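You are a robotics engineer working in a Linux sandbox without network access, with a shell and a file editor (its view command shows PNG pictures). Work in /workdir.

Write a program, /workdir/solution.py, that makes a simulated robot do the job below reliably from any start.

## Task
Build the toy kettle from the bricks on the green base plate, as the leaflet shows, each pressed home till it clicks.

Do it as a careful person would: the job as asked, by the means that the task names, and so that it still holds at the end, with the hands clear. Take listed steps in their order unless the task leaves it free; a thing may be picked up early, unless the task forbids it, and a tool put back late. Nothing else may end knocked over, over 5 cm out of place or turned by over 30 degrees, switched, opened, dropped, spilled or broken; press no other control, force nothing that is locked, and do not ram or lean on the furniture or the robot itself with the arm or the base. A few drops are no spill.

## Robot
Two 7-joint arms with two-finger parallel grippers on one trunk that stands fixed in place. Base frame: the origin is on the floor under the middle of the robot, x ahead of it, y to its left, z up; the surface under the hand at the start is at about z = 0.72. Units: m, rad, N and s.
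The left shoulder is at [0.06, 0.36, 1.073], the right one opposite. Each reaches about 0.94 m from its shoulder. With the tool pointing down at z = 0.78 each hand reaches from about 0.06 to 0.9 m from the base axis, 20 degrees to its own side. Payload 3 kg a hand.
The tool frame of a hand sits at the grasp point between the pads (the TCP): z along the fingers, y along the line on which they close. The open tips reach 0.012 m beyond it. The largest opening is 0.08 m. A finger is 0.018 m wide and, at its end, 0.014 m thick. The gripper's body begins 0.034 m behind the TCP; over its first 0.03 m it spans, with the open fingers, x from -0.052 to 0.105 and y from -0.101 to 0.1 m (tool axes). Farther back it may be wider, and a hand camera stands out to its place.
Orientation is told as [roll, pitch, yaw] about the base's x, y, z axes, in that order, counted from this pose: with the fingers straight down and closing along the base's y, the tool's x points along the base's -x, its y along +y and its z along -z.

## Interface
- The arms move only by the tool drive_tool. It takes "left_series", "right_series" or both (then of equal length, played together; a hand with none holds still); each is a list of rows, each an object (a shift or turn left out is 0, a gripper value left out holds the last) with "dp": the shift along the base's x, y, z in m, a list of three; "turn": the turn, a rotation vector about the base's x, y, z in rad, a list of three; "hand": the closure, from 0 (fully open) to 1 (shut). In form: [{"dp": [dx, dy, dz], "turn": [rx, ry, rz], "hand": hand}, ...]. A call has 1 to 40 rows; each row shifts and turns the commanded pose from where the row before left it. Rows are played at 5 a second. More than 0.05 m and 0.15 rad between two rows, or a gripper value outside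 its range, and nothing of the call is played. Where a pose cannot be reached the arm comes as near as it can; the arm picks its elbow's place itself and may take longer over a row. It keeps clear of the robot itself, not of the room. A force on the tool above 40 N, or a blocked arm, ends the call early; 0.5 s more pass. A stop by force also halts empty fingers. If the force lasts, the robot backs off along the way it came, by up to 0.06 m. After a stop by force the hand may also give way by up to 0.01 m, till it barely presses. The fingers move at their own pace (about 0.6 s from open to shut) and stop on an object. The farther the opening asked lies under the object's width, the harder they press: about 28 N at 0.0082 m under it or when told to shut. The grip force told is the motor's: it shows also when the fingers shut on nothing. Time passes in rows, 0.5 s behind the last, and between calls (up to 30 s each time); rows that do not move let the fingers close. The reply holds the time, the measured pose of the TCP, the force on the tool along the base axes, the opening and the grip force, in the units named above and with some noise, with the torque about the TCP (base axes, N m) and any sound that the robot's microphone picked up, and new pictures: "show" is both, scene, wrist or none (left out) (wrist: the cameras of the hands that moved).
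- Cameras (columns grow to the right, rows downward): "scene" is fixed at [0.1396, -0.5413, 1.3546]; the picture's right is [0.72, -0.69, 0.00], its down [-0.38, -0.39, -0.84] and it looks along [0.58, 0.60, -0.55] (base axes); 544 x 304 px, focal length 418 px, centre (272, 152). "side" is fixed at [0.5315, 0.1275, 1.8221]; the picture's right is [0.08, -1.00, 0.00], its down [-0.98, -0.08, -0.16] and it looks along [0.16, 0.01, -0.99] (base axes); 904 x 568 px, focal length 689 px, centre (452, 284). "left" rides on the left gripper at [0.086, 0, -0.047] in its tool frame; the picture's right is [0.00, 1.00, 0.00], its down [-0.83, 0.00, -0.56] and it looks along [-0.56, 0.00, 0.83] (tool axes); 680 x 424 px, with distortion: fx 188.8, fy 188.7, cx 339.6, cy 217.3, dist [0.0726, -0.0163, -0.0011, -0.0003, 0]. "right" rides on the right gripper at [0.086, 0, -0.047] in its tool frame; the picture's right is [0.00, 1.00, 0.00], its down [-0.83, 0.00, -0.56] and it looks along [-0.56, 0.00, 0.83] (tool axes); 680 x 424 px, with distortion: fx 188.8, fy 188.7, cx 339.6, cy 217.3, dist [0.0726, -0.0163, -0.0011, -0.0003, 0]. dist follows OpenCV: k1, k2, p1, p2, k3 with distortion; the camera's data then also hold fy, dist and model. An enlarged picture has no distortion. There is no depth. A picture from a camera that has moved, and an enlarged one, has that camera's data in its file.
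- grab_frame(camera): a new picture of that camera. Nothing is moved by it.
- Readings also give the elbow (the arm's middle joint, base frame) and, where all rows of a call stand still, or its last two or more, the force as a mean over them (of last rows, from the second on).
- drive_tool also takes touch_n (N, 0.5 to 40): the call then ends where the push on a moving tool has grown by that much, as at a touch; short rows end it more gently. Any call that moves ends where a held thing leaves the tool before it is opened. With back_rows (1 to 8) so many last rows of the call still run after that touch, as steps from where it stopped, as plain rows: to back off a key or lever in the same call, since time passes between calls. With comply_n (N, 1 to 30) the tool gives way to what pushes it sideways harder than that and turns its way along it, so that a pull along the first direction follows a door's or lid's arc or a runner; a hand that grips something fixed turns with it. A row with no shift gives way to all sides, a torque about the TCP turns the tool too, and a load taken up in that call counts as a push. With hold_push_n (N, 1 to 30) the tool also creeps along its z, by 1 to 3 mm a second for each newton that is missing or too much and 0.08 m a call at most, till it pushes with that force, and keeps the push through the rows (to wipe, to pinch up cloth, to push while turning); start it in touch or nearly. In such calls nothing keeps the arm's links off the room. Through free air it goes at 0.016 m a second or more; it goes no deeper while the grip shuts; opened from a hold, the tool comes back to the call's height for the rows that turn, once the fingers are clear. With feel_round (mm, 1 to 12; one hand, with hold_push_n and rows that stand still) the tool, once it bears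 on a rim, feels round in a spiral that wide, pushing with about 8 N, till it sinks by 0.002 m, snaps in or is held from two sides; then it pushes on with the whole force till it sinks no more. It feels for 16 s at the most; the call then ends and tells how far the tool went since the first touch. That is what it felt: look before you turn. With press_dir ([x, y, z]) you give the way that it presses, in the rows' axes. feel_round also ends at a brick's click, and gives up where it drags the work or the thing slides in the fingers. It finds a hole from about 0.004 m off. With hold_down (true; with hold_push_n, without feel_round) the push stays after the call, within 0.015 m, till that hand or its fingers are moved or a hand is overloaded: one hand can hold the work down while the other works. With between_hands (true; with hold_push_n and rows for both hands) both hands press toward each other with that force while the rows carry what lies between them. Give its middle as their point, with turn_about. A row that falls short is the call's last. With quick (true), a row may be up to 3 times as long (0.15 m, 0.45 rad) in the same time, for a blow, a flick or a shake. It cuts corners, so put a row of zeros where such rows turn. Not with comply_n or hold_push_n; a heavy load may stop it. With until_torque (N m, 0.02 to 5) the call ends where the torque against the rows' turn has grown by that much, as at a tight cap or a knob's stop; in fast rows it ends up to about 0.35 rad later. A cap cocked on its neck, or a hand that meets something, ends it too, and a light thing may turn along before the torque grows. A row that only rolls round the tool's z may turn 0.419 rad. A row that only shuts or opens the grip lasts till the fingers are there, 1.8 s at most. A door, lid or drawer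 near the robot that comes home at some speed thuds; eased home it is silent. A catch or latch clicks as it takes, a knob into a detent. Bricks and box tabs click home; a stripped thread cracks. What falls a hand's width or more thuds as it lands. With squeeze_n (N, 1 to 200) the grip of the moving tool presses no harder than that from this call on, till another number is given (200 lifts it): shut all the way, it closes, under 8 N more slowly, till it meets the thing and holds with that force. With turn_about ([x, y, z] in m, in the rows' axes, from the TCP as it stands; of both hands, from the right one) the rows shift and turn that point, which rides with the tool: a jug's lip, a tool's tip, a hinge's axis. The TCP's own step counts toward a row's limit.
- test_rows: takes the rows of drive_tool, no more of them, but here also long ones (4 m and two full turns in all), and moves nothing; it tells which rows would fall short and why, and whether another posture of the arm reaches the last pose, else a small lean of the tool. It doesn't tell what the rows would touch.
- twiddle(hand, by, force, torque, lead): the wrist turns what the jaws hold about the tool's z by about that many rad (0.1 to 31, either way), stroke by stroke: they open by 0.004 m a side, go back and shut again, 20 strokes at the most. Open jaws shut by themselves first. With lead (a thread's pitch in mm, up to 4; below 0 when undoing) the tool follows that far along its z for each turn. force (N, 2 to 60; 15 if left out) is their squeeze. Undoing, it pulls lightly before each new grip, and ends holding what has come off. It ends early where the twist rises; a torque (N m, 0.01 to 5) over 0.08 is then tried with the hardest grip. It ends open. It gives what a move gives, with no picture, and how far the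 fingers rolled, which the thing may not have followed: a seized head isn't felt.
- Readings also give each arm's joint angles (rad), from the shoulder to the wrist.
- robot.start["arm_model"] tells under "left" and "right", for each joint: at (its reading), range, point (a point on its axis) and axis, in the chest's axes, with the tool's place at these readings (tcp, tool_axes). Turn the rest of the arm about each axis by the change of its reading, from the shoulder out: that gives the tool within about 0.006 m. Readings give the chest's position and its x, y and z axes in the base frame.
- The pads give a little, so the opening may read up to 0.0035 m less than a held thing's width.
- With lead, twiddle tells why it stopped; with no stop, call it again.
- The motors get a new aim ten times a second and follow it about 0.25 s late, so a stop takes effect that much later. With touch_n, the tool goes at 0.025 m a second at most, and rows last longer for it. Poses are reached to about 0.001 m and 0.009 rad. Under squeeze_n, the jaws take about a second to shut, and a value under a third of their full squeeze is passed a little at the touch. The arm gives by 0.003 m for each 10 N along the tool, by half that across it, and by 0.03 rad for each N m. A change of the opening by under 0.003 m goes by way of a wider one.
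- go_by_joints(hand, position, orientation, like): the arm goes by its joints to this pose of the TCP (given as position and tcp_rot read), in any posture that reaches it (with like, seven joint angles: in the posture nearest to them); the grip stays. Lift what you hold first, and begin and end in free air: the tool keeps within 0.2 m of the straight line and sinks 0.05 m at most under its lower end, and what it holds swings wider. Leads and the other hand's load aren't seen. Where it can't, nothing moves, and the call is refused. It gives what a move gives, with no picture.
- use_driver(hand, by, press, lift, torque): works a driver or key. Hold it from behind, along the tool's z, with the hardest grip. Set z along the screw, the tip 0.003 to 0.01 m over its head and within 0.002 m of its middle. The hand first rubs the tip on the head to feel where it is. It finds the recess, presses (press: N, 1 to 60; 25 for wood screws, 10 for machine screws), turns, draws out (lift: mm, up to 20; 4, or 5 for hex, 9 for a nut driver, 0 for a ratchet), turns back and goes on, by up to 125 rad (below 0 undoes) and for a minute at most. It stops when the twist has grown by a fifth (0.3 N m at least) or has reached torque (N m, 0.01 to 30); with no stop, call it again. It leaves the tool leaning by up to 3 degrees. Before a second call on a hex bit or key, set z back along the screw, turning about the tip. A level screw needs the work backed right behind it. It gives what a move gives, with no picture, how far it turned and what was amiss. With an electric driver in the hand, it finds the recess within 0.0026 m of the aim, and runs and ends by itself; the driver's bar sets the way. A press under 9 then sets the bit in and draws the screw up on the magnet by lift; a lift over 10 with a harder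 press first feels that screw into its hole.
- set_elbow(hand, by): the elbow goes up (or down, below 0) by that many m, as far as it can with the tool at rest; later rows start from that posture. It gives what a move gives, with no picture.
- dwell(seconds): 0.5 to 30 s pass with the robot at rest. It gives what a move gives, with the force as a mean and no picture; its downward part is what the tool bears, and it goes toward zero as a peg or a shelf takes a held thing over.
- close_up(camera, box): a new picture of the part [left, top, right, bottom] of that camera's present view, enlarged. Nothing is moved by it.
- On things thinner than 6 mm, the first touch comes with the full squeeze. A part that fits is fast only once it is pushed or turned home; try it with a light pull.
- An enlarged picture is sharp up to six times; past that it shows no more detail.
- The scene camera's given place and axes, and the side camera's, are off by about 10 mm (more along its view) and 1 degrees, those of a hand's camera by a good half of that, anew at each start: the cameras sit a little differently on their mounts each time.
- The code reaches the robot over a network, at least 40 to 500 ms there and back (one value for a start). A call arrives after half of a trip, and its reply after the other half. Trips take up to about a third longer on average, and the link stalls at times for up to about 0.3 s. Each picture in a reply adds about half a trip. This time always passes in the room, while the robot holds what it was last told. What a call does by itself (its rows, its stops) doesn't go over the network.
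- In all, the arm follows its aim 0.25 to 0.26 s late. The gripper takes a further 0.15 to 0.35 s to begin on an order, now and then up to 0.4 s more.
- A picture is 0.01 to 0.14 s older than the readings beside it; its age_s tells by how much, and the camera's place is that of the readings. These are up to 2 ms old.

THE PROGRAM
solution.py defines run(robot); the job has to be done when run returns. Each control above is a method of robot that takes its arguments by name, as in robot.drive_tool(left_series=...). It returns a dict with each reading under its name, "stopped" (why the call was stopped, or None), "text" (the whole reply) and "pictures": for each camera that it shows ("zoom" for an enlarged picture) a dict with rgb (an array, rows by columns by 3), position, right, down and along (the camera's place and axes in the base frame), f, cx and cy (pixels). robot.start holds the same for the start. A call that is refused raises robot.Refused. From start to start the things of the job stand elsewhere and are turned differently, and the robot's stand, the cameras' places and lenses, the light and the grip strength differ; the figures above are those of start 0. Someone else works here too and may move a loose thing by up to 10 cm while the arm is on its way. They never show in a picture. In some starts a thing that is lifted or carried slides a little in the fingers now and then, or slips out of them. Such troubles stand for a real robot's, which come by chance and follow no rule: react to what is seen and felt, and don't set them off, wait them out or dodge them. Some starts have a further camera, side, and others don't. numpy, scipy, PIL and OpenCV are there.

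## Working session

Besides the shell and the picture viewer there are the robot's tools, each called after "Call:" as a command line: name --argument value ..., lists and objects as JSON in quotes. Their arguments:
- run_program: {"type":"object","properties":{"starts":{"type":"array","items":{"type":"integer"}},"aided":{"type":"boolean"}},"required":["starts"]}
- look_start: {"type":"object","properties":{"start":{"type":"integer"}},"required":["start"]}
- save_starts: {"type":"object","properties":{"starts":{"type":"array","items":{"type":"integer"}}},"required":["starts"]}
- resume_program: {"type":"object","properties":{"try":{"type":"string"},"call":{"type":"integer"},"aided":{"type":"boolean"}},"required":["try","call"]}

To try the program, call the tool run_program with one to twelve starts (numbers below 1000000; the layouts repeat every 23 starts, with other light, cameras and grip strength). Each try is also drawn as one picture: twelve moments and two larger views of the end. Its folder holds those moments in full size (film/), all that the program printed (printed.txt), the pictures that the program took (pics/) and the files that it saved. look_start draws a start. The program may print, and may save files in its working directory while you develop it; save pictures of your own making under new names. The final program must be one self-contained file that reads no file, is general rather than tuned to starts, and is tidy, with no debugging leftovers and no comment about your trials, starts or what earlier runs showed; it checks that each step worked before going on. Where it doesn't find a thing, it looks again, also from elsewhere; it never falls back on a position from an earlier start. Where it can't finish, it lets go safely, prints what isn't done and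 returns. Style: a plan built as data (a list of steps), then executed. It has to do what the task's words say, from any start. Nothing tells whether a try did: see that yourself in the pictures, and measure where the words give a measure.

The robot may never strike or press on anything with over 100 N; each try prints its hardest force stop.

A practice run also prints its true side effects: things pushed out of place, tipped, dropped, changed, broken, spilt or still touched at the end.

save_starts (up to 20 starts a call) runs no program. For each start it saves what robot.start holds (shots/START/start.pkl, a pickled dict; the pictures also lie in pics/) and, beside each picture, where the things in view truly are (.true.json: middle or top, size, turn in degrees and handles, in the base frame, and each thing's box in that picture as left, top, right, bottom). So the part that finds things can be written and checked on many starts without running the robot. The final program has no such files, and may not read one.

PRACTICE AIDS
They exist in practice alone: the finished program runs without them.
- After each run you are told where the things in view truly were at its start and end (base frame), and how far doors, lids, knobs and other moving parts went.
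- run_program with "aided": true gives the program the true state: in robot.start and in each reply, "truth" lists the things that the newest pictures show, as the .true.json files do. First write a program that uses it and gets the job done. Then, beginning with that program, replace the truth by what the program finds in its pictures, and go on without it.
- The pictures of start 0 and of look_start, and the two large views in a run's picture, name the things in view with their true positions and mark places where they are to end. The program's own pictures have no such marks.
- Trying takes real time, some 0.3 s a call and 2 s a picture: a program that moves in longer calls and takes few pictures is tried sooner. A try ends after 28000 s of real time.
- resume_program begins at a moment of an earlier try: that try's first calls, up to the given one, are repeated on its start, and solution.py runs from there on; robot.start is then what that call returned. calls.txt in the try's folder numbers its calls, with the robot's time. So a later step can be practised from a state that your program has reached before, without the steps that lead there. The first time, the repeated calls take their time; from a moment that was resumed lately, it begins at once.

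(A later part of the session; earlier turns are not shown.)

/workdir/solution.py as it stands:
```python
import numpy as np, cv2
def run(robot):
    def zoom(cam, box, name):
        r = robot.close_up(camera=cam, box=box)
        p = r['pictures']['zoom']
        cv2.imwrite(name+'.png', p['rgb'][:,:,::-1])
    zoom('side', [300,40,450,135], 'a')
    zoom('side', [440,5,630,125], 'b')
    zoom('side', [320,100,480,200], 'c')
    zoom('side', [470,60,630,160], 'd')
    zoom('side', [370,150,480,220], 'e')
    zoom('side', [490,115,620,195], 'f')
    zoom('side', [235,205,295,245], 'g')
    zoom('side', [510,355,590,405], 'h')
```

Call:
run_program --starts '[2]'

```text
start 2: the program ran to its end; ended at 1 s after 8 calls; force stops 0; side effects: none; picture: runs/004_start2/film.png
truly, at the start (base frame, m): green base plate middle [0.786, 0.051, 0.725], turned -89.0 degrees; red two-by-six brick middle [0.845, -0.194, 0.732], turned -66.0 degrees; red two-by-eight brick middle [0.755, 0.314, 0.732], turned -108.0 degrees; white two-by-two brick middle [0.773, -0.087, 0.732], turned 52.0 degrees; red two-by-two sloped brick middle [0.938, 0.323, 0.732], turned -77.0 degrees; red two-by-two sloped brick middle [0.739, 0.201, 0.732], turned 119.0 degrees; red two-by-two sloped brick middle [0.855, 0.34, 0.732], turned -92.0 degrees; yellow two-by-two building plate middle [0.654, -0.105, 0.725], turned -118.0 degrees; blue one-by-two brick middle [0.72, 0.428, 0.732], turned 60.0 degrees; blue one-by-two brick middle [0.644, 0.35, 0.732], turned 120.0 degrees; blue two-by-four arch brick middle [0.663, -0.013, 0.732], turned -97.0 degrees; yellow two-by-two building plate middle [0.659, 0.212, 0.725], turned 68.0 degrees
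truly, at the end (base frame, m): green base plate middle [0.786, 0.051, 0.725], turned -89.0 degrees; red two-by-six brick middle [0.845, -0.194, 0.732], turned -66.0 degrees; red two-by-eight brick middle [0.755, 0.314, 0.732], turned -108.0 degrees; white two-by-two brick middle [0.773, -0.087, 0.732], turned 52.0 degrees; red two-by-two sloped brick middle [0.938, 0.323, 0.732], turned -77.0 degrees; red two-by-two sloped brick middle [0.739, 0.201, 0.732], turned 119.0 degrees; red two-by-two sloped brick middle [0.855, 0.34, 0.732], turned -92.0 degrees; yellow two-by-two building plate middle [0.654, -0.105, 0.725], turned -118.0 degrees; blue one-by-two brick middle [0.72, 0.428, 0.732], turned 60.0 degrees; blue one-by-two brick middle [0.644, 0.35, 0.732], turned 120.0 degrees; blue two-by-four arch brick middle [0.663, -0.013, 0.732], turned -97.0 degrees; yellow two-by-two building plate middle [0.659, 0.212, 0.725], turned 68.0 degrees
```

```bash
cd /workdir; ls runs runs/004_start2; python3 -c "
import cv2,numpy as np
r=lambda n:cv2.imread('runs/004_start2/'+n+'.png')
for n in 'abcdefgh': print(r(n).shape)
f=lambda n:cv2.resize(r(n),(904,568))
cv2.imwrite('tmp/l1.png',np.vstack([np.hstack([f('a'),f('b')]),np.hstack([f('c'),f('d')])]))
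cv2.imwrite('tmp/l2.png',np.vstack([np.hstack([f('e'),f('f')]),np.hstack([f('g'),f('h')])]))
"
```

```text
runs:
003_start2
004_start2

runs/004_start2:
a.png
b.png
c.png
calls.txt
d.png
e.png
f.png
film
film.png
g.png
h.png
pics
printed.txt
solution.py
(568, 904, 3)
(568, 904, 3)
(568, 904, 3)
(568, 904, 3)
(568, 904, 3)
(568, 904, 3)
(568, 904, 3)
(568, 904, 3)
```

View /workdir/tmp/l1.png

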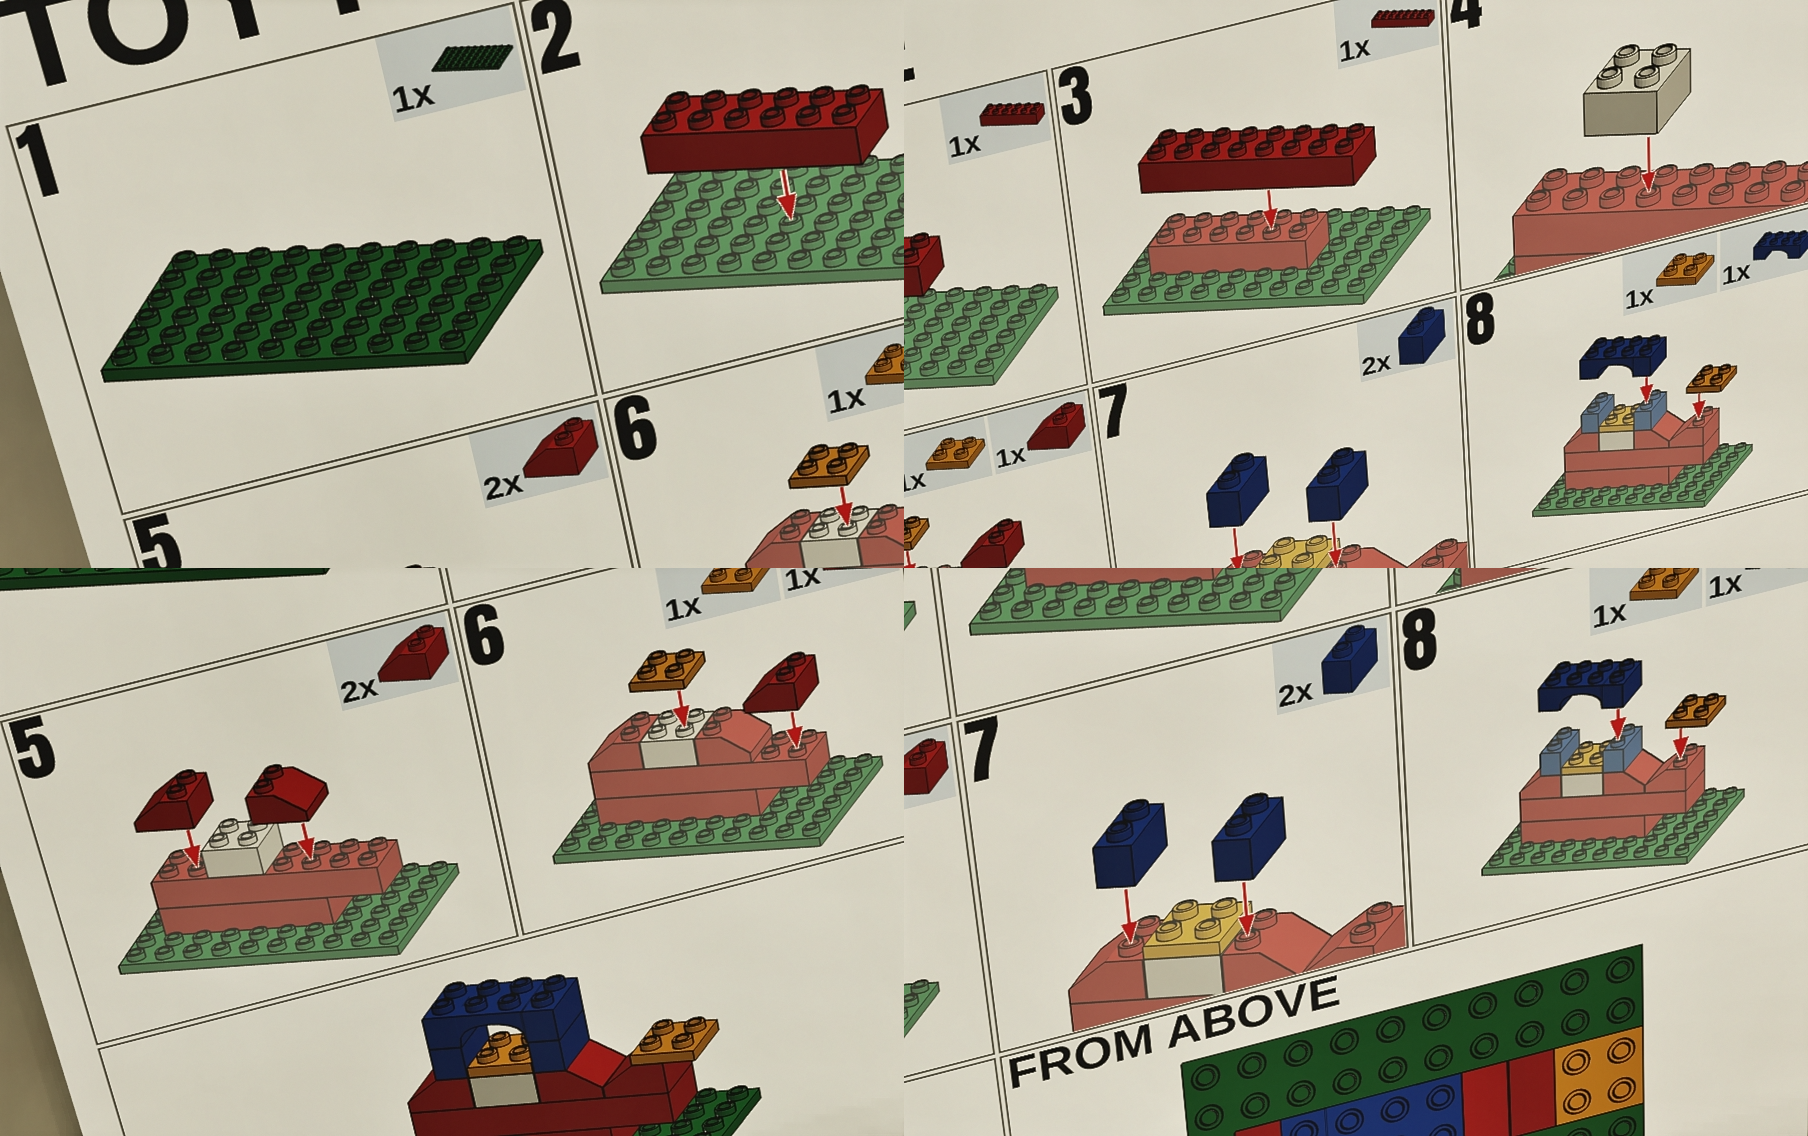

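View /workdir/tmp/l2.png

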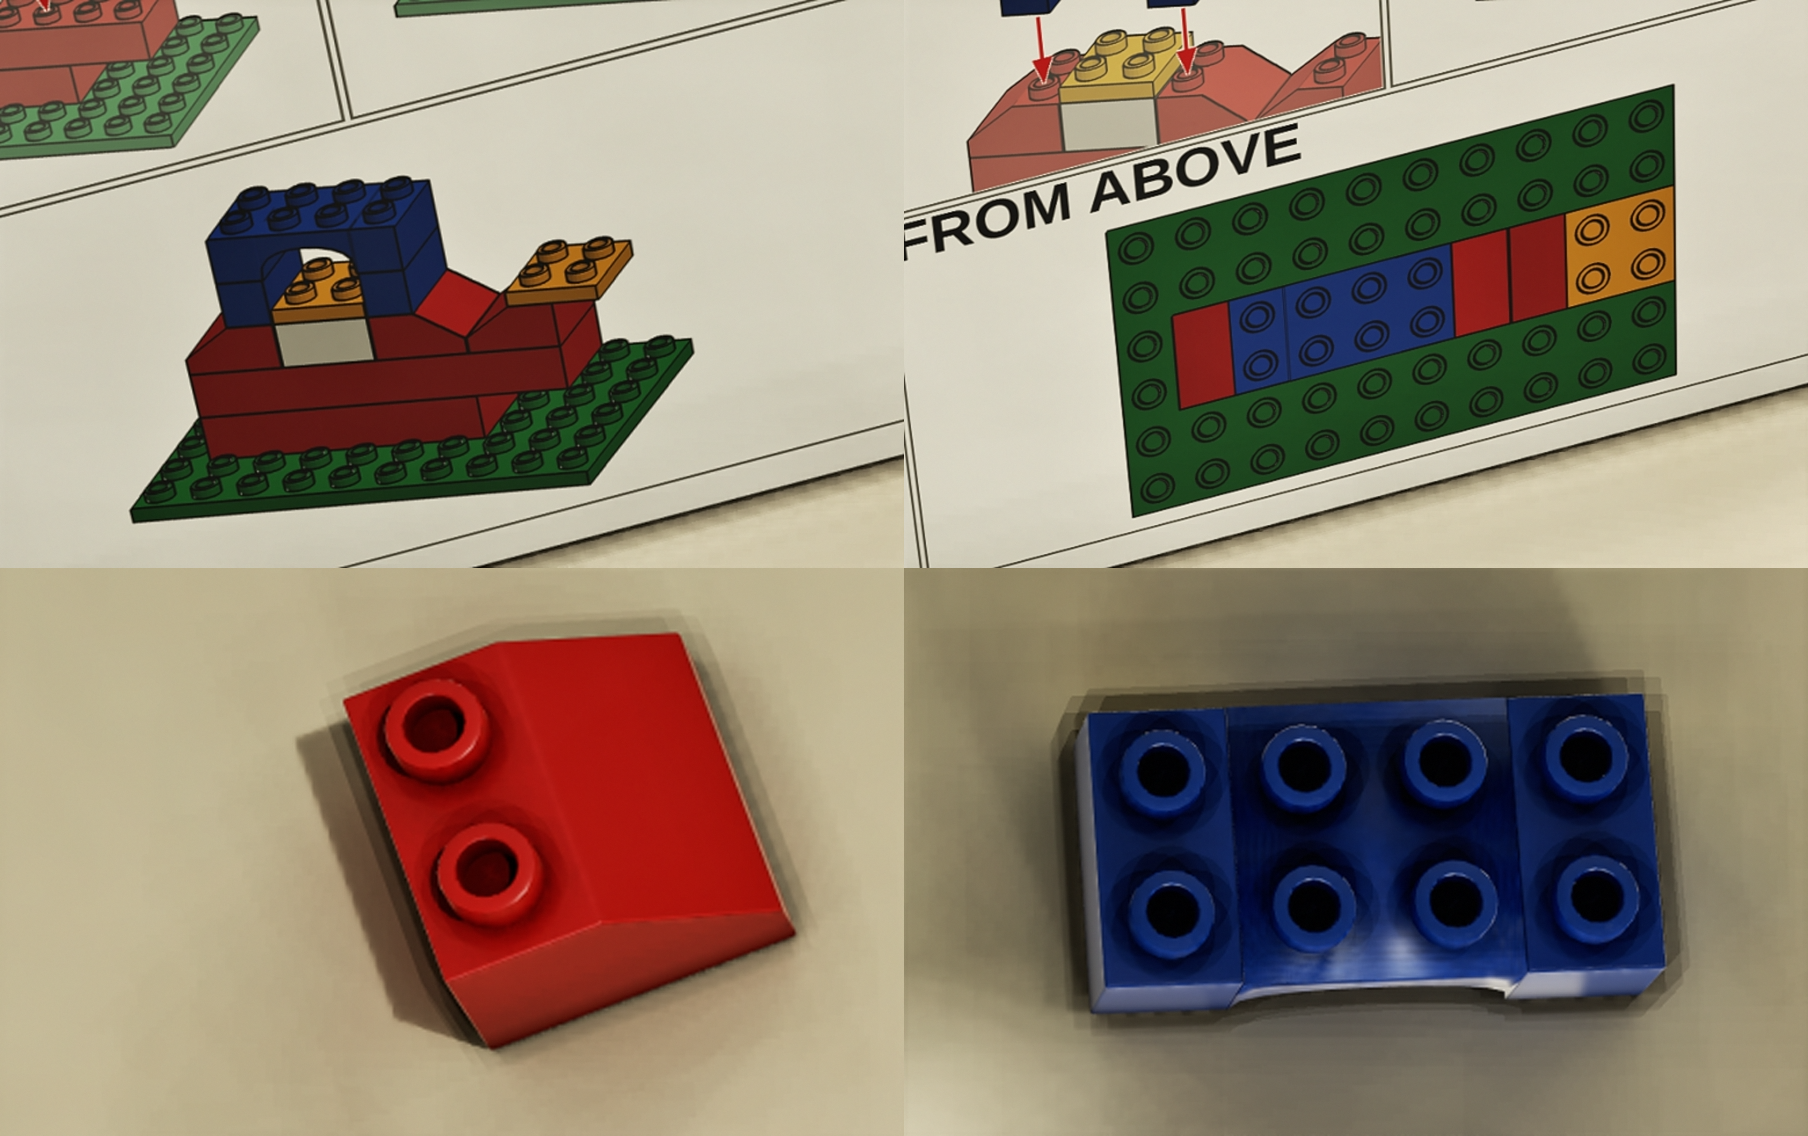

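```bash
cd /workdir
cat > tmp/kin.py <<'E'
import pickle,numpy as np
from scipy.spatial.transform import Rotation as Ro
from scipy.optimize import least_squares
d=pickle.load(open('shots/0/start.pkl','rb'))
def fk(m,q):
    R=np.eye(3);t=np.zeros(3)
    for a,p,qq,q0 in zip(m['axis'],m['point'],q,m['at']):
        a=np.array(a)/np.linalg.norm(a);p=np.array(p)
        Q=Ro.from_rotvec(a*(qq-q0)).as_matrix()
        t=t+R@(p-Q@p);R=R@Q
    return R@np.array(m['tcp'])+t+[0,0,1.073], R@np.array(m['tool_axes']).T
m=d['arm_model']['left']
for s in range(1,6):
    e=pickle.load(open(f'shots/{s}/start.pkl','rb'))
    print(fk(m,e['left_joint angles'])[0]-e['left_position'])
P=np.array(m['point'])
print(np.linalg.norm(P[3]-P[1]),np.linalg.norm(P[5]-P[3]),P[5]-m['tcp'])
L=np.linalg.norm(P[3]-P[1])+np.linalg.norm(P[5]-P[3])
for z in (0.735,0.75,0.78,0.82,0.87):
  print(z,[(th,round(np.sqrt(L**2-(1.073-(z+0.207*np.cos(np.radians(th))-0.088*np.sin(np.radians(th))))**2)+0.207*np.sin(np.radians(th))+0.088*np.cos(np.radians(th)),3).item()) for th in (0,5,10,15,20,25,30,35,40,45)])
import re
rows=[]
for l in open('all.txt'):
    if l.startswith('=='): s=int(l.split()[1]);continue
    mm=re.match(r'\s+(.*?) \[(.*?)\] \[.*?\] (\S+)',l)
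    c=np.array(eval(mm[2]))
    dl=np.hypot(c[0]-.06,c[1]-.36);dr=np.hypot(c[0]-.06,c[1]+.36)
    if s<23 and (min(dl,dr)>0.775 or 'base' in mm[1]) and 'leaf' not in mm[1]: rows.append((s,mm[1].replace('two-by-','').replace(' brick',''),round(float(min(dl,dr)),3)))
for s in range(23): print(s,[r[1:] for r in rows if r[0]==s])
E
python3 tmp/kin.py
```

```text
[-0.00024816 -0.00058423 -0.00012568]
[1.82911141e-04 3.51201121e-04 3.57775087e-05]
[-3.12120106e-04 -9.00645819e-05  1.04481141e-05]
[ 0.00054309 -0.00039592  0.0009602 ]
[-0.00023564 -0.00056914 -0.00064298]
0.32656383755706936 0.3926988795502223 [-0.0866  0.0159  0.207 ]
0.735 [(0, 0.795), (5, 0.811), (10, 0.826), (15, 0.84), (20, 0.851), (25, 0.862), (30, 0.87), (35, 0.876), (40, 0.88), (45, 0.882)]
0.75 [(0, 0.798), (5, 0.814), (10, 0.829), (15, 0.843), (20, 0.855), (25, 0.865), (30, 0.874), (35, 0.881), (40, 0.885), (45, 0.887)]
0.78 [(0, 0.802), (5, 0.819), (10, 0.834), (15, 0.848), (20, 0.861), (25, 0.872), (30, 0.881), (35, 0.889), (40, 0.894), (45, 0.897)]
0.82 [(0, 0.806), (5, 0.823), (10, 0.839), (15, 0.854), (20, 0.867), (25, 0.879), (30, 0.889), (35, 0.898), (40, 0.904), (45, 0.908)]
0.87 [(0, 0.807), (5, 0.825), (10, 0.842), (15, 0.857), (20, 0.872), (25, 0.885), (30, 0.896), (35, 0.905), (40, 0.913), (45, 0.918)]
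0 [('green base plate', 0.732), ('white two', 0.825), ('red two sloped', 0.801), ('red two sloped', 0.788)]
1 [('green base plate', 0.742), ('red two sloped', 0.855), ('blue four arch', 0.876)]
2 [('green base plate', 0.789), ('red six', 0.802), ('red two sloped', 0.879), ('red two sloped', 0.795)]
3 [('green base plate', 0.783), ('white two', 0.803), ('red two sloped', 0.831), ('red two sloped', 0.803)]
4 [('green base plate', 0.736), ('white two', 0.788), ('red two sloped', 0.833), ('red two sloped', 0.868), ('blue four arch', 0.865)]
5 [('green base plate', 0.802), ('white two', 0.791), ('red two sloped', 0.868), ('red two sloped', 0.796), ('red two sloped', 0.785)]
6 [('green base plate', 0.79), ('red two sloped', 0.82), ('red two sloped', 0.856)]
7 [('green base plate', 0.726), ('white two', 0.813), ('red two sloped', 0.792), ('red two sloped', 0.784)]
8 [('green base plate', 0.775), ('red six', 0.79), ('white two', 0.844), ('red two sloped', 0.848), ('red two sloped', 0.784), ('red two sloped', 0.786)]
9 [('green base plate', 0.751), ('white two', 0.783), ('red two sloped', 0.788)]
10 [('green base plate', 0.789), ('red two sloped', 0.805), ('red two sloped', 0.79)]
11 [('green base plate', 0.772), ('white two', 0.829), ('red two sloped', 0.866)]
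12 [('green base plate', 0.798), ('red eight', 0.826), ('white two', 0.804)]
13 [('green base plate', 0.747), ('red six', 0.793), ('white two', 0.854), ('red two sloped', 0.833)]
14 [('green base plate', 0.739), ('white two', 0.777), ('red two sloped', 0.821)]
15 [('green base plate', 0.769), ('white two', 0.868), ('red two sloped', 0.793), ('red two sloped', 0.857)]
16 [('green base plate', 0.763), ('white two', 0.813), ('red two sloped', 0.822)]
17 [('green base plate', 0.757), ('white two', 0.787), ('red two sloped', 0.826), ('red two sloped', 0.787), ('red two sloped', 0.779)]
18 [('green base plate', 0.729), ('white two', 0.788), ('red two sloped', 0.862), ('red two sloped', 0.814), ('red two sloped', 0.779)]
19 [('green base plate', 0.766), ('white two', 0.84), ('red two sloped', 0.88)]
20 [('green base plate', 0.779), ('red two sloped', 0.877), ('red two sloped', 0.821)]
21 [('green base plate', 0.764), ('white two', 0.84), ('red two sloped', 0.802), ('red two sloped', 0.777)]
22 [('green base plate', 0.743), ('white two', 0.826), ('red two sloped', 0.874), ('red two sloped', 0.791), ('red two sloped', 0.784)]
```

```bash
cd /workdir; cat > dev.py <<'E'
import numpy as np, cv2, pickle, time
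from scipy.spatial.transform import Rotation as Ro
R0=np.diag([-1.,1,-1])
def rot(v): return Ro.from_rotvec(v).as_matrix()
def rz(a): return rot([0,0,a])
def ry(a): return rot([0,a,0])
def rx(a): return rot([a,0,0])
D=np.radians
class B:
    def __init__(s,robot):
        s.r=robot; s.last=robot.start; s.shots=[]
    def pose(s,h):
        return np.array(s.last[h+'_position']), Ro.from_euler('xyz',s.last[h+'_tcp_rot']).as_matrix()@R0
    def rows(s,h,p,R=None,v=0.04,w=0.14,hand=None,turn=None):
        p0,Ra=s.pose(h)
        if turn is None: turn=np.zeros(3) if R is None else Ro.from_matrix(R@Ra.T).as_rotvec()
        turn=np.array(turn,float)
        dp=np.array(p)-p0
        n=max(1,int(np.ceil(max(np.linalg.norm(dp)/v,np.linalg.norm(turn)/w))))
        row={'dp':(dp/n).tolist(),'turn':(turn/n).tolist()}
        if hand is not None: row['hand']=hand
        return [dict(row) for _ in range(n)]
    def drive(s,h,rows,**k):
        s.last=s.r.drive_tool(**{h+'_series':rows},**k); return s.last
    def go(s,h,p,R=None,v=0.04,hand=None,turn=None,**k):
        r=s.drive(h,s.rows(h,p,R,v,hand=hand,turn=turn),**k)
        q,Q=s.pose(h)
        print('go',h,np.round(p,4),'err mm',np.round((q-p)*1e3,1),'rot',None if R is None else np.round(Ro.from_matrix(Q@R.T).as_rotvec(),3),'F',r[h+'_force'],r['stopped'],s.extra(r))
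        return r
    def grip(s,h,c,n=1,**k):
        r=s.drive(h,[{'hand':c}]*n,**k); print('grip',r[h+'_opening'],r[h+'_grasp_force'],r[h+'_force'],s.extra(r)); return r
    def extra(s,r):
        return [l for l in r['text'].split('\n') if not l.startswith(('t:','left_','right_','chest')) and 'joints allow' not in l]
    def zoom(s,cam,box,name):
        p=s.r.close_up(camera=cam,box=[int(b) for b in box])['pictures']['zoom']
        cv2.imwrite(name+'.png',p['rgb'][:,:,::-1]); s.keep(name,p); return p
    def frame(s,cam,name):
        r=s.r.grab_frame(camera=cam); p=r['pictures'][cam]; s.truth=r.get('truth')
        cv2.imwrite(name+'.png',p['rgb'][:,:,::-1]); s.keep(name,p); return p
    def keep(s,name,p):
        pickle.dump(dict(pic=p,last={k:v for k,v in s.last.items() if k!='pictures'},truth=getattr(s,'truth',None)),open(name+'.pkl','wb'))
def proj(p,X):
    d=np.array(X)-p['position']; z=d@p['along']
    return np.array([p['cx']+p['f']*(d@p['right'])/z,p['cy']+p['f']*(d@p['down'])/z])
E
cat > exp.py <<'E'
def run(robot):
    b=B(robot)
    print(robot.start['truth'] if not isinstance(robot.start['truth'],list) else robot.start['truth'][:2])
    side=robot.start['pictures']['side']
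    print({k:v for k,v in side.items() if k!='rgb'})
    # reach tests
    for lean,x in ((0,0.84),(0,0.85),(0,0.86),(20,0.90),(20,0.91),(30,0.92),(30,0.93),(40,0.93),(40,0.94),(45,0.94)):
        p0,Ra=b.pose('left')
        rows=[{'dp':(np.array([0.7,0.36,0.85])-p0).tolist(),'turn':[0,0,-3.1]},{'dp':[x-0.7,0,0.738-0.85],'turn':[0,-D(lean),0]}]
        r=robot.test_rows(left_series=rows)
        print(lean,x,{k:v for k,v in r.items() if k!='text'},r['text'])
    P=np.array([0.66,-0.25,0.90])
    al=side['position']-P
    az=np.arctan2(al[1],al[0])
    print('az',az)
    for i,yaw in enumerate((az+np.pi/2,az+np.pi)):
        b.go('right',P,rz(yaw)@R0,hand=0.5)
        c=proj(side,P+[0,0,0.07])
        b.zoom('side',[max(c[0]-200,0),max(c[1]-125,0),c[0]+200,max(c[1]-125,0)+250],f'g{i}')
E
cat dev.py exp.py > solution.py
```

```text
(no output)
```

Call:
run_program --starts '[20]' --aided true

```text
start 20: the program ran to its end; ended at 9 s after 14 calls; force stops 0; side effects: none; picture: runs/005_start20/film.png
truly, at the start (base frame, m): green base plate middle [0.769, 0.037, 0.725], turned -100.0 degrees; red two-by-six brick middle [0.811, -0.263, 0.732], turned -80.0 degrees; red two-by-eight brick middle [0.758, 0.354, 0.732], turned -74.0 degrees; white two-by-two brick middle [0.791, -0.113, 0.732], turned 109.0 degrees; red two-by-two sloped brick middle [0.935, 0.303, 0.732], turned -107.0 degrees; red two-by-two sloped brick middle [0.753, 0.229, 0.732], turned 62.0 degrees; red two-by-two sloped brick middle [0.879, 0.308, 0.732], turned -61.0 degrees; yellow two-by-two building plate middle [0.686, -0.15, 0.725], turned -85.0 degrees; blue one-by-two brick middle [0.693, 0.371, 0.732], turned 116.0 degrees; blue one-by-two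 brick middle [0.704, 0.457, 0.732], turned 98.0 degrees; blue two-by-four arch brick middle [0.634, -0.048, 0.732], turned -78.0 degrees; yellow two-by-two building plate middle [0.669, 0.224, 0.725], turned 73.0 degrees
truly, at the end (base frame, m): green base plate middle [0.769, 0.037, 0.725], turned -100.0 degrees; red two-by-six brick middle [0.811, -0.263, 0.732], turned -80.0 degrees; red two-by-eight brick middle [0.758, 0.354, 0.732], turned -74.0 degrees; white two-by-two brick middle [0.791, -0.113, 0.732], turned 109.0 degrees; red two-by-two sloped brick middle [0.935, 0.303, 0.732], turned -107.0 degrees; red two-by-two sloped brick middle [0.753, 0.229, 0.732], turned 62.0 degrees; red two-by-two sloped brick middle [0.879, 0.308, 0.732], turned -61.0 degrees; yellow two-by-two building plate middle [0.686, -0.15, 0.725], turned -85.0 degrees; blue one-by-two brick middle [0.693, 0.371, 0.732], turned 116.0 degrees; blue one-by-two brick middle [0.704, 0.457, 0.732], turned 98.0 degrees; blue two-by-four arch brick middle [0.634, -0.048, 0.732], turned -78.0 degrees; yellow two-by-two building plate middle [0.669, 0.224, 0.725], turned 73.0 degrees
: [0.064, 0.032, 0.023], 'yaw': -78.0, 'tilt': 0, 'foot_top_z': [0.72, 0.743]}, {'name': 'yellow two-by-two building plate', 'centre': [0.669, 0.224, 0.725], 'size': [0.032, 0.032, 0.011], 'yaw': 73.0, 'tilt': 0, 'foot_top_z': [0.72, 0.731]}], 'pictures': {}} every row is in reach
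45 0.94 {'stopped': None, 'every row is in reach': '', 'truth': [{'name': 'green base plate', 'centre': [0.769, 0.037, 0.725], 'size': [0.16, 0.096, 0.011], 'yaw': -100.0, 'tilt': 0, 'foot_top_z': [0.72, 0.731]}, {'name': 'red two-by-six brick', 'centre': [0.811, -0.263, 0.732], 'size': [0.096, 0.032, 0.023], 'yaw': -80.0, 'tilt': 0, 'foot_top_z': [0.72, 0.743]}, {'name': 'red two-by-eight brick', 'centre': [0.758, 0.354, 0.732], 'size': [0.128, 0.032, 0.023], 'yaw': -74.0, 'tilt': 0, 'foot_top_z': [0.72, 0.743]}, {'name': 'white two-by-two brick', 'centre': [0.791, -0.113, 0.732], 'size': [0.032, 0.032, 0.023], 'yaw': 109.0, 'tilt': 0, 'foot_top_z': [0.72, 0.743]}, {'name': 'red two-by-two sloped brick', 'centre': [0.935, 0.303, 0.732], 'size': [0.032, 0.032, 0.023], 'yaw': -107.0, 'tilt': 0, 'foot_top_z': [0.72, 0.743]}, {'name': 'red two-by-two sloped brick', 'centre': [0.753, 0.229, 0.732], 'size': [0.032, 0.032, 0.023], 'yaw': 62.0, 'tilt': 0, 'foot_top_z': [0.72, 0.743]}, {'name': 'red two-by-two sloped brick', 'centre': [0.879, 0.308, 0.732], 'size': [0.032, 0.032, 0.023], 'yaw': -61.0, 'tilt': 0, 'foot_top_z': [0.72, 0.743]}, {'name': 'yellow two-by-two building plate', 'centre': [0.686, -0.15, 0.725], 'size': [0.032, 0.032, 0.011], 'yaw': -85.0, 'tilt': 0, 'foot_top_z': [0.72, 0.731]}, {'name': 'blue one-by-two brick', 'centre': [0.693, 0.371, 0.732], 'size': [0.032, 0.016, 0.023], 'yaw': 116.0, 'tilt': 0, 'foot_top_z': [0.72, 0.743]}, {'name': 'blue one-by-two brick', 'centre': [0.704, 0.457, 0.732], 'size': [0.032, 0.016, 0.023], 'yaw': 98.0, 'tilt': 0, 'foot_top_z': [0.72, 0.743]}, {'name': 'blue two-by-four arch brick', 'centre': [0.634, -0.048, 0.732], 'size': [0.064, 0.032, 0.023], 'yaw': -78.0, 'tilt': 0, 'foot_top_z': [0.72, 0.743]}, {'name': 'yellow two-by-two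 building plate', 'centre': [0.669, 0.224, 0.725], 'size': [0.032, 0.032, 0.011], 'yaw': 73.0, 'tilt': 0, 'foot_top_z': [0.72, 0.731]}], 'pictures': {}} every row is in reach
az -2.225175809787435
go right [ 0.66 -0.25  0.9 ] err mm [ 0.8 -1.5  0.5] rot [ 0.    -0.003 -0.004] F [0.3, 0.2, -0.5] None []
go right [ 0.66 -0.25  0.9 ] err mm [-1.4  1.1  0. ] rot [-0.003 -0.004  0.006] F [0.1, 0.5, 0.6] None []
```

```bash
cd /workdir/runs/005_start20; sed -e "s/'truth': \[.*\], 'pictures': {}}//" printed.txt | cut -c1-400 | tail -16; python3 -c "
import cv2,numpy as np
cv2.imwrite('../../tmp/g.png',np.hstack([cv2.imread('g0.png'),cv2.imread('g1.png')]))"
```

```text
[{'name': 'green base plate', 'centre': [0.769, 0.037, 0.725], 'size': [0.16, 0.096, 0.011], 'yaw': -100.0, 'tilt': 0, 'foot_top_z': [0.72, 0.731]}, {'name': 'red two-by-six brick', 'centre': [0.811, -0.263, 0.732], 'size': [0.096, 0.032, 0.023], 'yaw': -80.0, 'tilt': 0, 'foot_top_z': [0.72, 0.743]}]
{'position': array([ 0.3019, -0.7168,  1.0468]), 'right': array([ 0.8854, -0.4648,  0.    ]), 'down': array([-0.1032, -0.1967, -0.975 ]), 'along': array([ 0.4532,  0.8633, -0.2221]), 'f': 780.3, 'cx': 452.0, 'cy': 284.0, 'age_s': 0.019}
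0 0.84 {'stopped': None, 'every row is in reach': '',  every row is in reach
0 0.85 {'stopped': None, 'every row is in reach': '',  every row is in reach
0 0.86 {'stopped': None, 'every row is in reach': '',  every row is in reach
20 0.9 {'stopped': None, 'every row is in reach': '',  every row is in reach
20 0.91 {'stopped': None, 'every row is in reach': '',  every row is in reach
30 0.92 {'stopped': None, 'every row is in reach': '',  every row is in reach
30 0.93 {'stopped': None, 'every row is in reach': '',  every row is in reach
40 0.93 {'stopped': None, 'every row is in reach': '',  every row is in reach
40 0.94 {'stopped': None, 'every row is in reach': '',  every row is in reach
45 0.94 {'stopped': None, 'every row is in reach': '',  every row is in reach
az -2.225175809787435
go right [ 0.66 -0.25  0.9 ] err mm [ 0.8 -1.5  0.5] rot [ 0.    -0.003 -0.004] F [0.3, 0.2, -0.5] None []
go right [ 0.66 -0.25  0.9 ] err mm [-1.4  1.1  0. ] rot [-0.003 -0.004  0.006] F [0.1, 0.5, 0.6] None []
```

View /workdir/tmp/g.png

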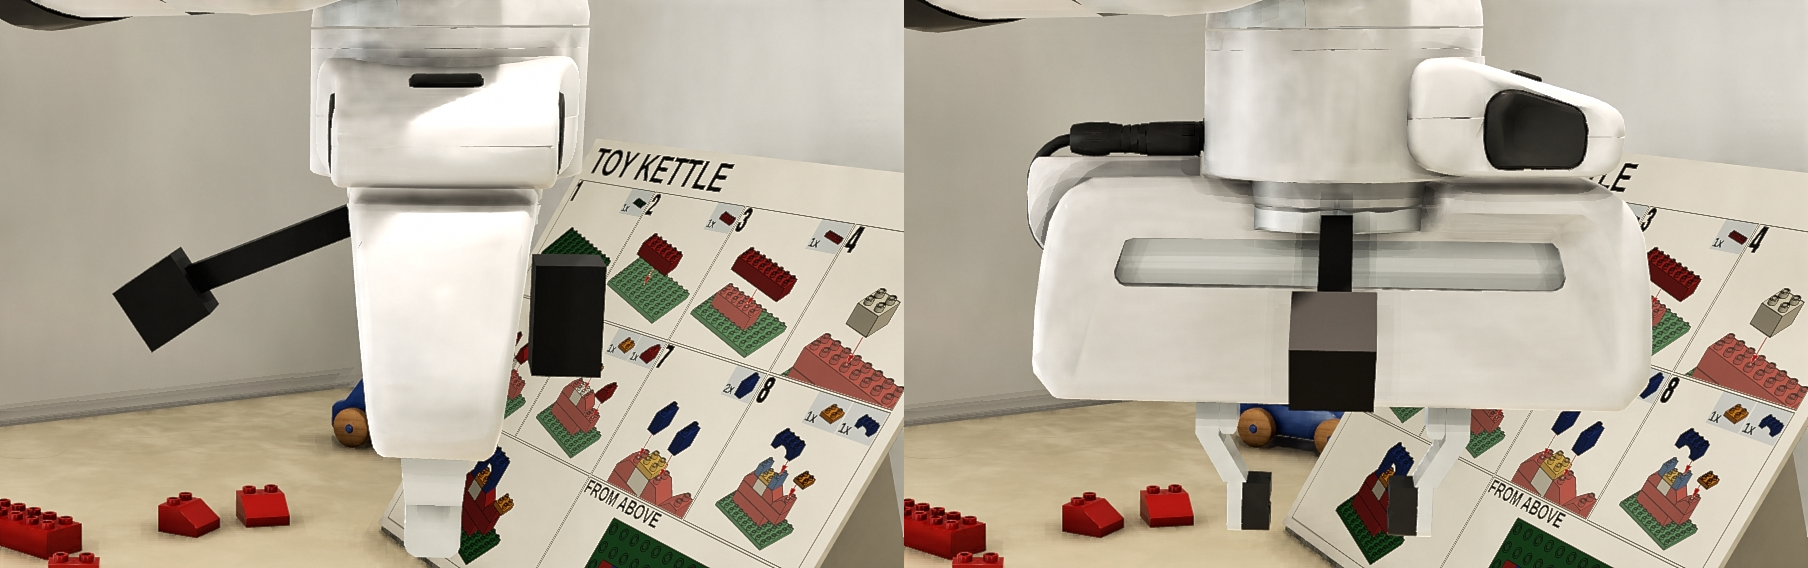

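```bash
cd /workdir; python3 - <<'E'
s=open('dev.py').read()
s=s.replace("R0=np.diag","_log=open('log.txt','w')\ndef print(*a):\n    _log.write(' '.join(str(x) for x in a)+'\\n'); _log.flush()\nR0=np.diag",1)
s+='''
def T(tr,name,i=0): return [t for t in tr if name in t['name']][i]
def look(b,h,X,half,name):
    p,R=b.pose(h)
    c=R.T@(np.array(X)-p)-[0.086,0,-0.047]
    x,y,z=c[1],c@[-.827,0,-.562],c@[-.562,0,.827]
    u,v=339.6+189*x/z,217.3+189*y/z
    w=189*half/z
    return b.zoom(h,[max(0,u-w),max(0,v-w*.624),min(680,u+w),min(424,v+w*.624)],name)
'''
open('dev.py','w').write(s)
E
cat > exp.py <<'E'
def run(robot):
    b=B(robot); tr=robot.start['truth']; h='left'
    br=T(tr,'two-by-eight'); pl=T(tr,'base plate')
    c=np.array(br['centre']); R=rz(D(br['yaw']))@R0
    P=np.array([c[0],c[1],0.81])
    b.go(h,P,R,hand=0.4)
    for i in range(2): 
        r=robot.dwell(seconds=0.5); b.last=r; print('dwell',np.round((b.pose(h)[0]-P)*1e3,1),r['left_tcp_rot'])
    b.drive(h,[{'dp':[0,0,0]}]); print('zero',np.round((b.pose(h)[0]-P)*1e3,1),b.last['left_tcp_rot'])
    for i in range(3): b.go(h,P,R)
    for d in ([1,0,0],[1,0,0],[-1,0,0],[-1,0,0],[0,.5,0],[0,.5,0],[0,-.5,0],[0,-.5,0]):
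        b.drive(h,[{'dp':[x/1e3 for x in d]}]); print(d,np.round((b.pose(h)[0]-P)*1e3,1),b.last['left_tcp_rot'])
    look(b,h,c,0.1,'hover')
    P[2]=0.739
    b.go(h,P,R,v=0.02); b.go(h,P,R)
    b.grip(h,1.0,2)
    P[2]=0.80; b.go(h,P,R,v=0.02)
    b.frame(h,'held_full'); print(T(b.truth,'two-by-eight'))
    yaw=D(pl['yaw']); R=rz(yaw)@R0
    P=np.array(pl['centre']); P[2]=0.775
    b.go(h,P+[0,0,0.02],R); b.go(h,P,R); b.go(h,P,R)
    look(b,h,P-[0,0,0.03],0.1,'over')
    P[2]=0.755; b.go(h,P,R); b.go(h,P,R)
    r=b.drive(h,[{'dp':[0,0,-0.001]}]*15,touch_n=3); print('touch',b.pose(h)[0],r['left_force'],r['stopped'],b.extra(r))
    for i in range(14):
        r=b.drive(h,[{'dp':[0,0,-0.001]},{},{}]); print('step',b.pose(h)[0],r['left_tcp_rot'],r['left_force'],r['left_ft_torque'],r['stopped'],b.extra(r))
        if r['left_force'][2]>32 or r['stopped']: break
    b.frame(h,'pressed'); print(T(b.truth,'two-by-eight'),T(b.truth,'base plate'))
    b.grip(h,0.4,2)
    P[2]=0.82; b.go(h,P,R)
    look(b,h,pl['centre'],0.1,'after')
    b.frame(h,'after_full'); print(T(b.truth,'two-by-eight'),T(b.truth,'base plate'))
E
cat dev.py exp.py > solution.py
```

```text
(no output)
```

Call:
run_program --starts '[0]' --aided true

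```text
start 0: the program ran to its end; ended at 60 s after 47 calls; force stops 0; side effects: none; picture: runs/006_start0/film.png
truly, at the start (base frame, m): green base plate middle [0.742, 0.093, 0.725], turned -98.0 degrees; red two-by-six brick middle [0.798, -0.287, 0.732], turned -96.0 degrees; red two-by-eight brick middle [0.769, 0.264, 0.732], turned -79.0 degrees; white two-by-two brick middle [0.856, -0.145, 0.732], turned 112.0 degrees; red two-by-two sloped brick middle [0.778, 0.471, 0.732], turned -94.0 degrees; red two-by-two sloped brick middle [0.855, 0.261, 0.732], turned 124.0 degrees; red two-by-two sloped brick middle [0.848, 0.336, 0.732], turned -83.0 degrees; yellow two-by-two building plate middle [0.792, -0.166, 0.725], turned -67.0 degrees; blue one-by-two brick middle [0.633, 0.334, 0.732], turned 84.0 degrees; blue one-by-two brick middle [0.614, 0.421, 0.732], turned 73.0 degrees; blue two-by-four arch brick middle [0.763, -0.081, 0.732], turned -54.0 degrees; yellow two-by-two building plate middle [0.679, 0.292, 0.725], turned 86.0 degrees
truly, at the end (base frame, m): green base plate middle [0.743, 0.091, 0.725], turned -98.0 degrees; red two-by-six brick middle [0.798, -0.287, 0.732], turned -96.0 degrees; red two-by-eight brick middle [0.743, 0.091, 0.741], turned -98.0 degrees; white two-by-two brick middle [0.856, -0.145, 0.732], turned 112.0 degrees; red two-by-two sloped brick middle [0.778, 0.471, 0.732], turned -94.0 degrees; red two-by-two sloped brick middle [0.855, 0.261, 0.732], turned 124.0 degrees; red two-by-two sloped brick middle [0.848, 0.336, 0.732], turned -83.0 degrees; yellow two-by-two building plate middle [0.792, -0.166, 0.725], turned -67.0 degrees; blue one-by-two brick middle [0.633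, 0.334, 0.732], turned 84.0 degrees; blue one-by-two brick middle [0.614, 0.421, 0.732], turned 73.0 degrees; blue two-by-four arch brick middle [0.763, -0.081, 0.732], turned -54.0 degrees; yellow two-by-two building plate middle [0.679, 0.292, 0.725], turned 86.0 degrees; toy kettle leaflet middle [1.057, 0.054, 0.853], turned -99.0 degrees
```

```bash
cd /workdir; cat > last.sh <<'E'
#!/bin/bash
ls -d /workdir/runs/* | sort | tail -${1:-1}
E
chmod +x last.sh; cd $(./last.sh); cat log.txt | cut -c1-330; python3 -c "
import cv2,numpy as np
f=lambda n:cv2.resize(cv2.imread(n+'.png'),(680,424))
cv2.imwrite('../../tmp/g.png',np.vstack([np.hstack([f('hover'),f('held_full')]),np.hstack([f('over'),f('after')])]))"
```

```text
go left [0.769 0.264 0.81 ] err mm [-0.6 -0.3 -0.4] rot [ 0.001  0.003 -0.   ] F [-0.1, -0.3, 0.1] None []
dwell [-0.8  0.  -0.2] [0.002, 0.0, -1.375]
dwell [-0.8  0.  -0.3] [0.002, 0.0, -1.375]
zero [-0.8  0.  -0.3] [0.002, 0.0, -1.375]
go left [0.769 0.264 0.81 ] err mm [ 0.6  0.  -0.4] rot [ 0.     0.    -0.005] F [-0.1, -0.3, 0.0] None []
go left [0.769 0.264 0.81 ] err mm [0.7 0.2 0.6] rot [ 0.    -0.002  0.004] F [-0.2, 1.0, 0.1] None []
go left [0.769 0.264 0.81 ] err mm [-0.2 -1.   0.3] rot [ 0.    -0.002 -0.005] F [0.2, -0.5, -0.3] None []
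[1, 0, 0] [ 0.4 -0.2  0. ] [0.002, 0.0, -1.384]
[1, 0, 0] [ 1.8 -0.2  0.1] [0.0, 0.0, -1.384]
[-1, 0, 0] [ 0.2 -0.1  0.2] [0.002, 0.0, -1.384]
[-1, 0, 0] [-0.6  0.   0.1] [0.002, 0.0, -1.384]
[0, 0.5, 0] [-0.7  0.   0. ] [0.002, 0.0, -1.384]
[0, 0.5, 0] [-0.8  1.5 -0.4] [0.002, 0.0, -1.384]
[0, -0.5, 0] [-0.6  0.1 -0.1] [0.002, 0.0, -1.384]
[0, -0.5, 0] [-0.5  0.5  0. ] [0.002, 0.0, -1.384]
go left [0.769 0.264 0.739] err mm [-0.6 -0.8 -0.2] rot [-0.     0.002  0.004] F [-1.1, 0.1, 0.5] None []
go left [0.769 0.264 0.739] err mm [-0.2  0.  -0.4] rot [-0.     0.002 -0.003] F [0.4, 0.1, -0.3] None []
grip 0.031 27.9 [-0.6, -0.2, -0.7] []
go left [0.769 0.264 0.8  ] err mm [ 0.2 -0.2 -0.3] rot [0.    0.    0.004] F [-0.2, -0.2, -1.2] None []
{'name': 'red two-by-eight brick', 'centre': [0.769, 0.264, 0.794], 'size': [0.128, 0.032, 0.023], 'yaw': -79.0, 'tilt': 0, 'foot_top_z': [0.782, 0.805]}
go left [0.742 0.093 0.795] err mm [1.7 0.7 0.9] rot [ 0.004  0.004 -0.002] F [-0.6, 1.6, -0.8] None []
go left [0.742 0.093 0.775] err mm [-0.8 -0.1 -0.2] rot [-0.004 -0.004  0.   ] F [0.6, 0.0, 0.3] None []
go left [0.742 0.093 0.775] err mm [-0.1 -0.8  0.5] rot [ 0.003  0.004 -0.001] F [0.1, -0.2, -0.2] None []
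go left [0.742 0.093 0.755] err mm [0.1 0.4 0.6] rot [-0.005 -0.004  0.   ] F [-0.9, -0.7, 1.1] None []
go left [0.742 0.093 0.755] err mm [-0.3  0.7 -0.9] rot [0.002 0.003 0.   ] F [-0.3, 0.1, -0.3] None []
touch [0.7418 0.0929 0.7491] [0.1, 0.4, -0.4] stopped in row 9 (left hand): the force on the tool changed by as much as was asked; the commanded pose now lies on the row's line, as far along as the tool got ["stopped in row 9 (left hand): the force on the tool changed by as much as was asked; the commanded pose now lies on the r
step [0.7415 0.0933 0.7491] [-0.003, 0.004, -1.71] [-1.1, -0.2, 2.5] [0.08, -0.01, 0.02] None []
step [0.7412 0.0933 0.7484] [-0.003, 0.002, -1.71] [-0.2, -0.6, 3.3] [-0.06, 0.05, -0.09] None []
step [0.7414 0.0932 0.7484] [-0.003, 0.002, -1.71] [-0.7, 0.5, 3.9] [-0.18, 0.07, -0.01] None []
step [0.7419 0.0928 0.7485] [-0.003, 0.002, -1.71] [-0.9, 0.2, 5.6] [0.1, 0.01, -0.07] None []
step [0.7419 0.0927 0.7485] [-0.002, 0.0, -1.71] [-0.8, -0.6, 7.8] [0.1, 0.0, 0.15] None []
step [0.742  0.0927 0.7485] [0.0, 0.0, -1.711] [-1.4, -0.3, 9.9] [-0.11, 0.03, -0.01] None []
step [0.742  0.0927 0.7485] [0.0, 0.0, -1.711] [-2.6, 1.0, 11.6] [0.1, 0.05, 0.08] None []
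step [0.7421 0.0927 0.7485] [0.0, 0.0, -1.711] [-3.1, 1.1, 12.7] [-0.01, 0.09, -0.08] None []
step [0.7423 0.0927 0.7484] [0.0, 0.0, -1.711] [-3.7, 1.4, 14.5] [0.01, 0.09, -0.04] None []
step [0.7427 0.0927 0.7482] [0.0, 0.0, -1.711] [-4.3, 1.1, 16.5] [-0.08, 0.13, -0.06] None []
step [0.7429 0.0926 0.7482] [0.0, 0.0, -1.711] [-4.1, 1.7, 16.9] [0.08, 0.07, 0.05] None []
step [0.7429 0.0926 0.7481] [0.002, 0.0, -1.711] [-3.3, 2.2, 18.3] [0.09, 0.11, 0.12] None []
step [0.743  0.0926 0.7481] [0.003, 0.0, -1.71] [-4.8, 3.3, 20.9] [0.0, 0.12, -0.05] None []
step [0.743  0.0925 0.7481] [0.003, 0.0, -1.71] [-5.5, 2.8, 21.9] [0.12, 0.12, -0.03] None []
{'name': 'red two-by-eight brick', 'centre': [0.743, 0.092, 0.741], 'size': [0.128, 0.032, 0.023], 'yaw': -98.0, 'tilt': 0, 'foot_top_z': [0.729, 0.753]} {'name': 'green base plate', 'centre': [0.743, 0.092, 0.725], 'size': [0.16, 0.096, 0.011], 'yaw': -98.0, 'tilt': 0, 'foot_top_z': [0.72, 0.731]}
grip 0.048 0.1 [0.8, -0.4, 0.4] []
go left [0.742 0.093 0.82 ] err mm [ -2.4   1.2 -14.3] rot [ 0.006  0.004 -0.002] F [-0.3, -0.5, 0.5] None []
{'name': 'red two-by-eight brick', 'centre': [0.743, 0.091, 0.741], 'size': [0.128, 0.032, 0.023], 'yaw': -98.0, 'tilt': 0, 'foot_top_z': [0.729, 0.753]} {'name': 'green base plate', 'centre': [0.743, 0.091, 0.725], 'size': [0.16, 0.096, 0.011], 'yaw': -98.0, 'tilt': 0, 'foot_top_z': [0.72, 0.731]}
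```

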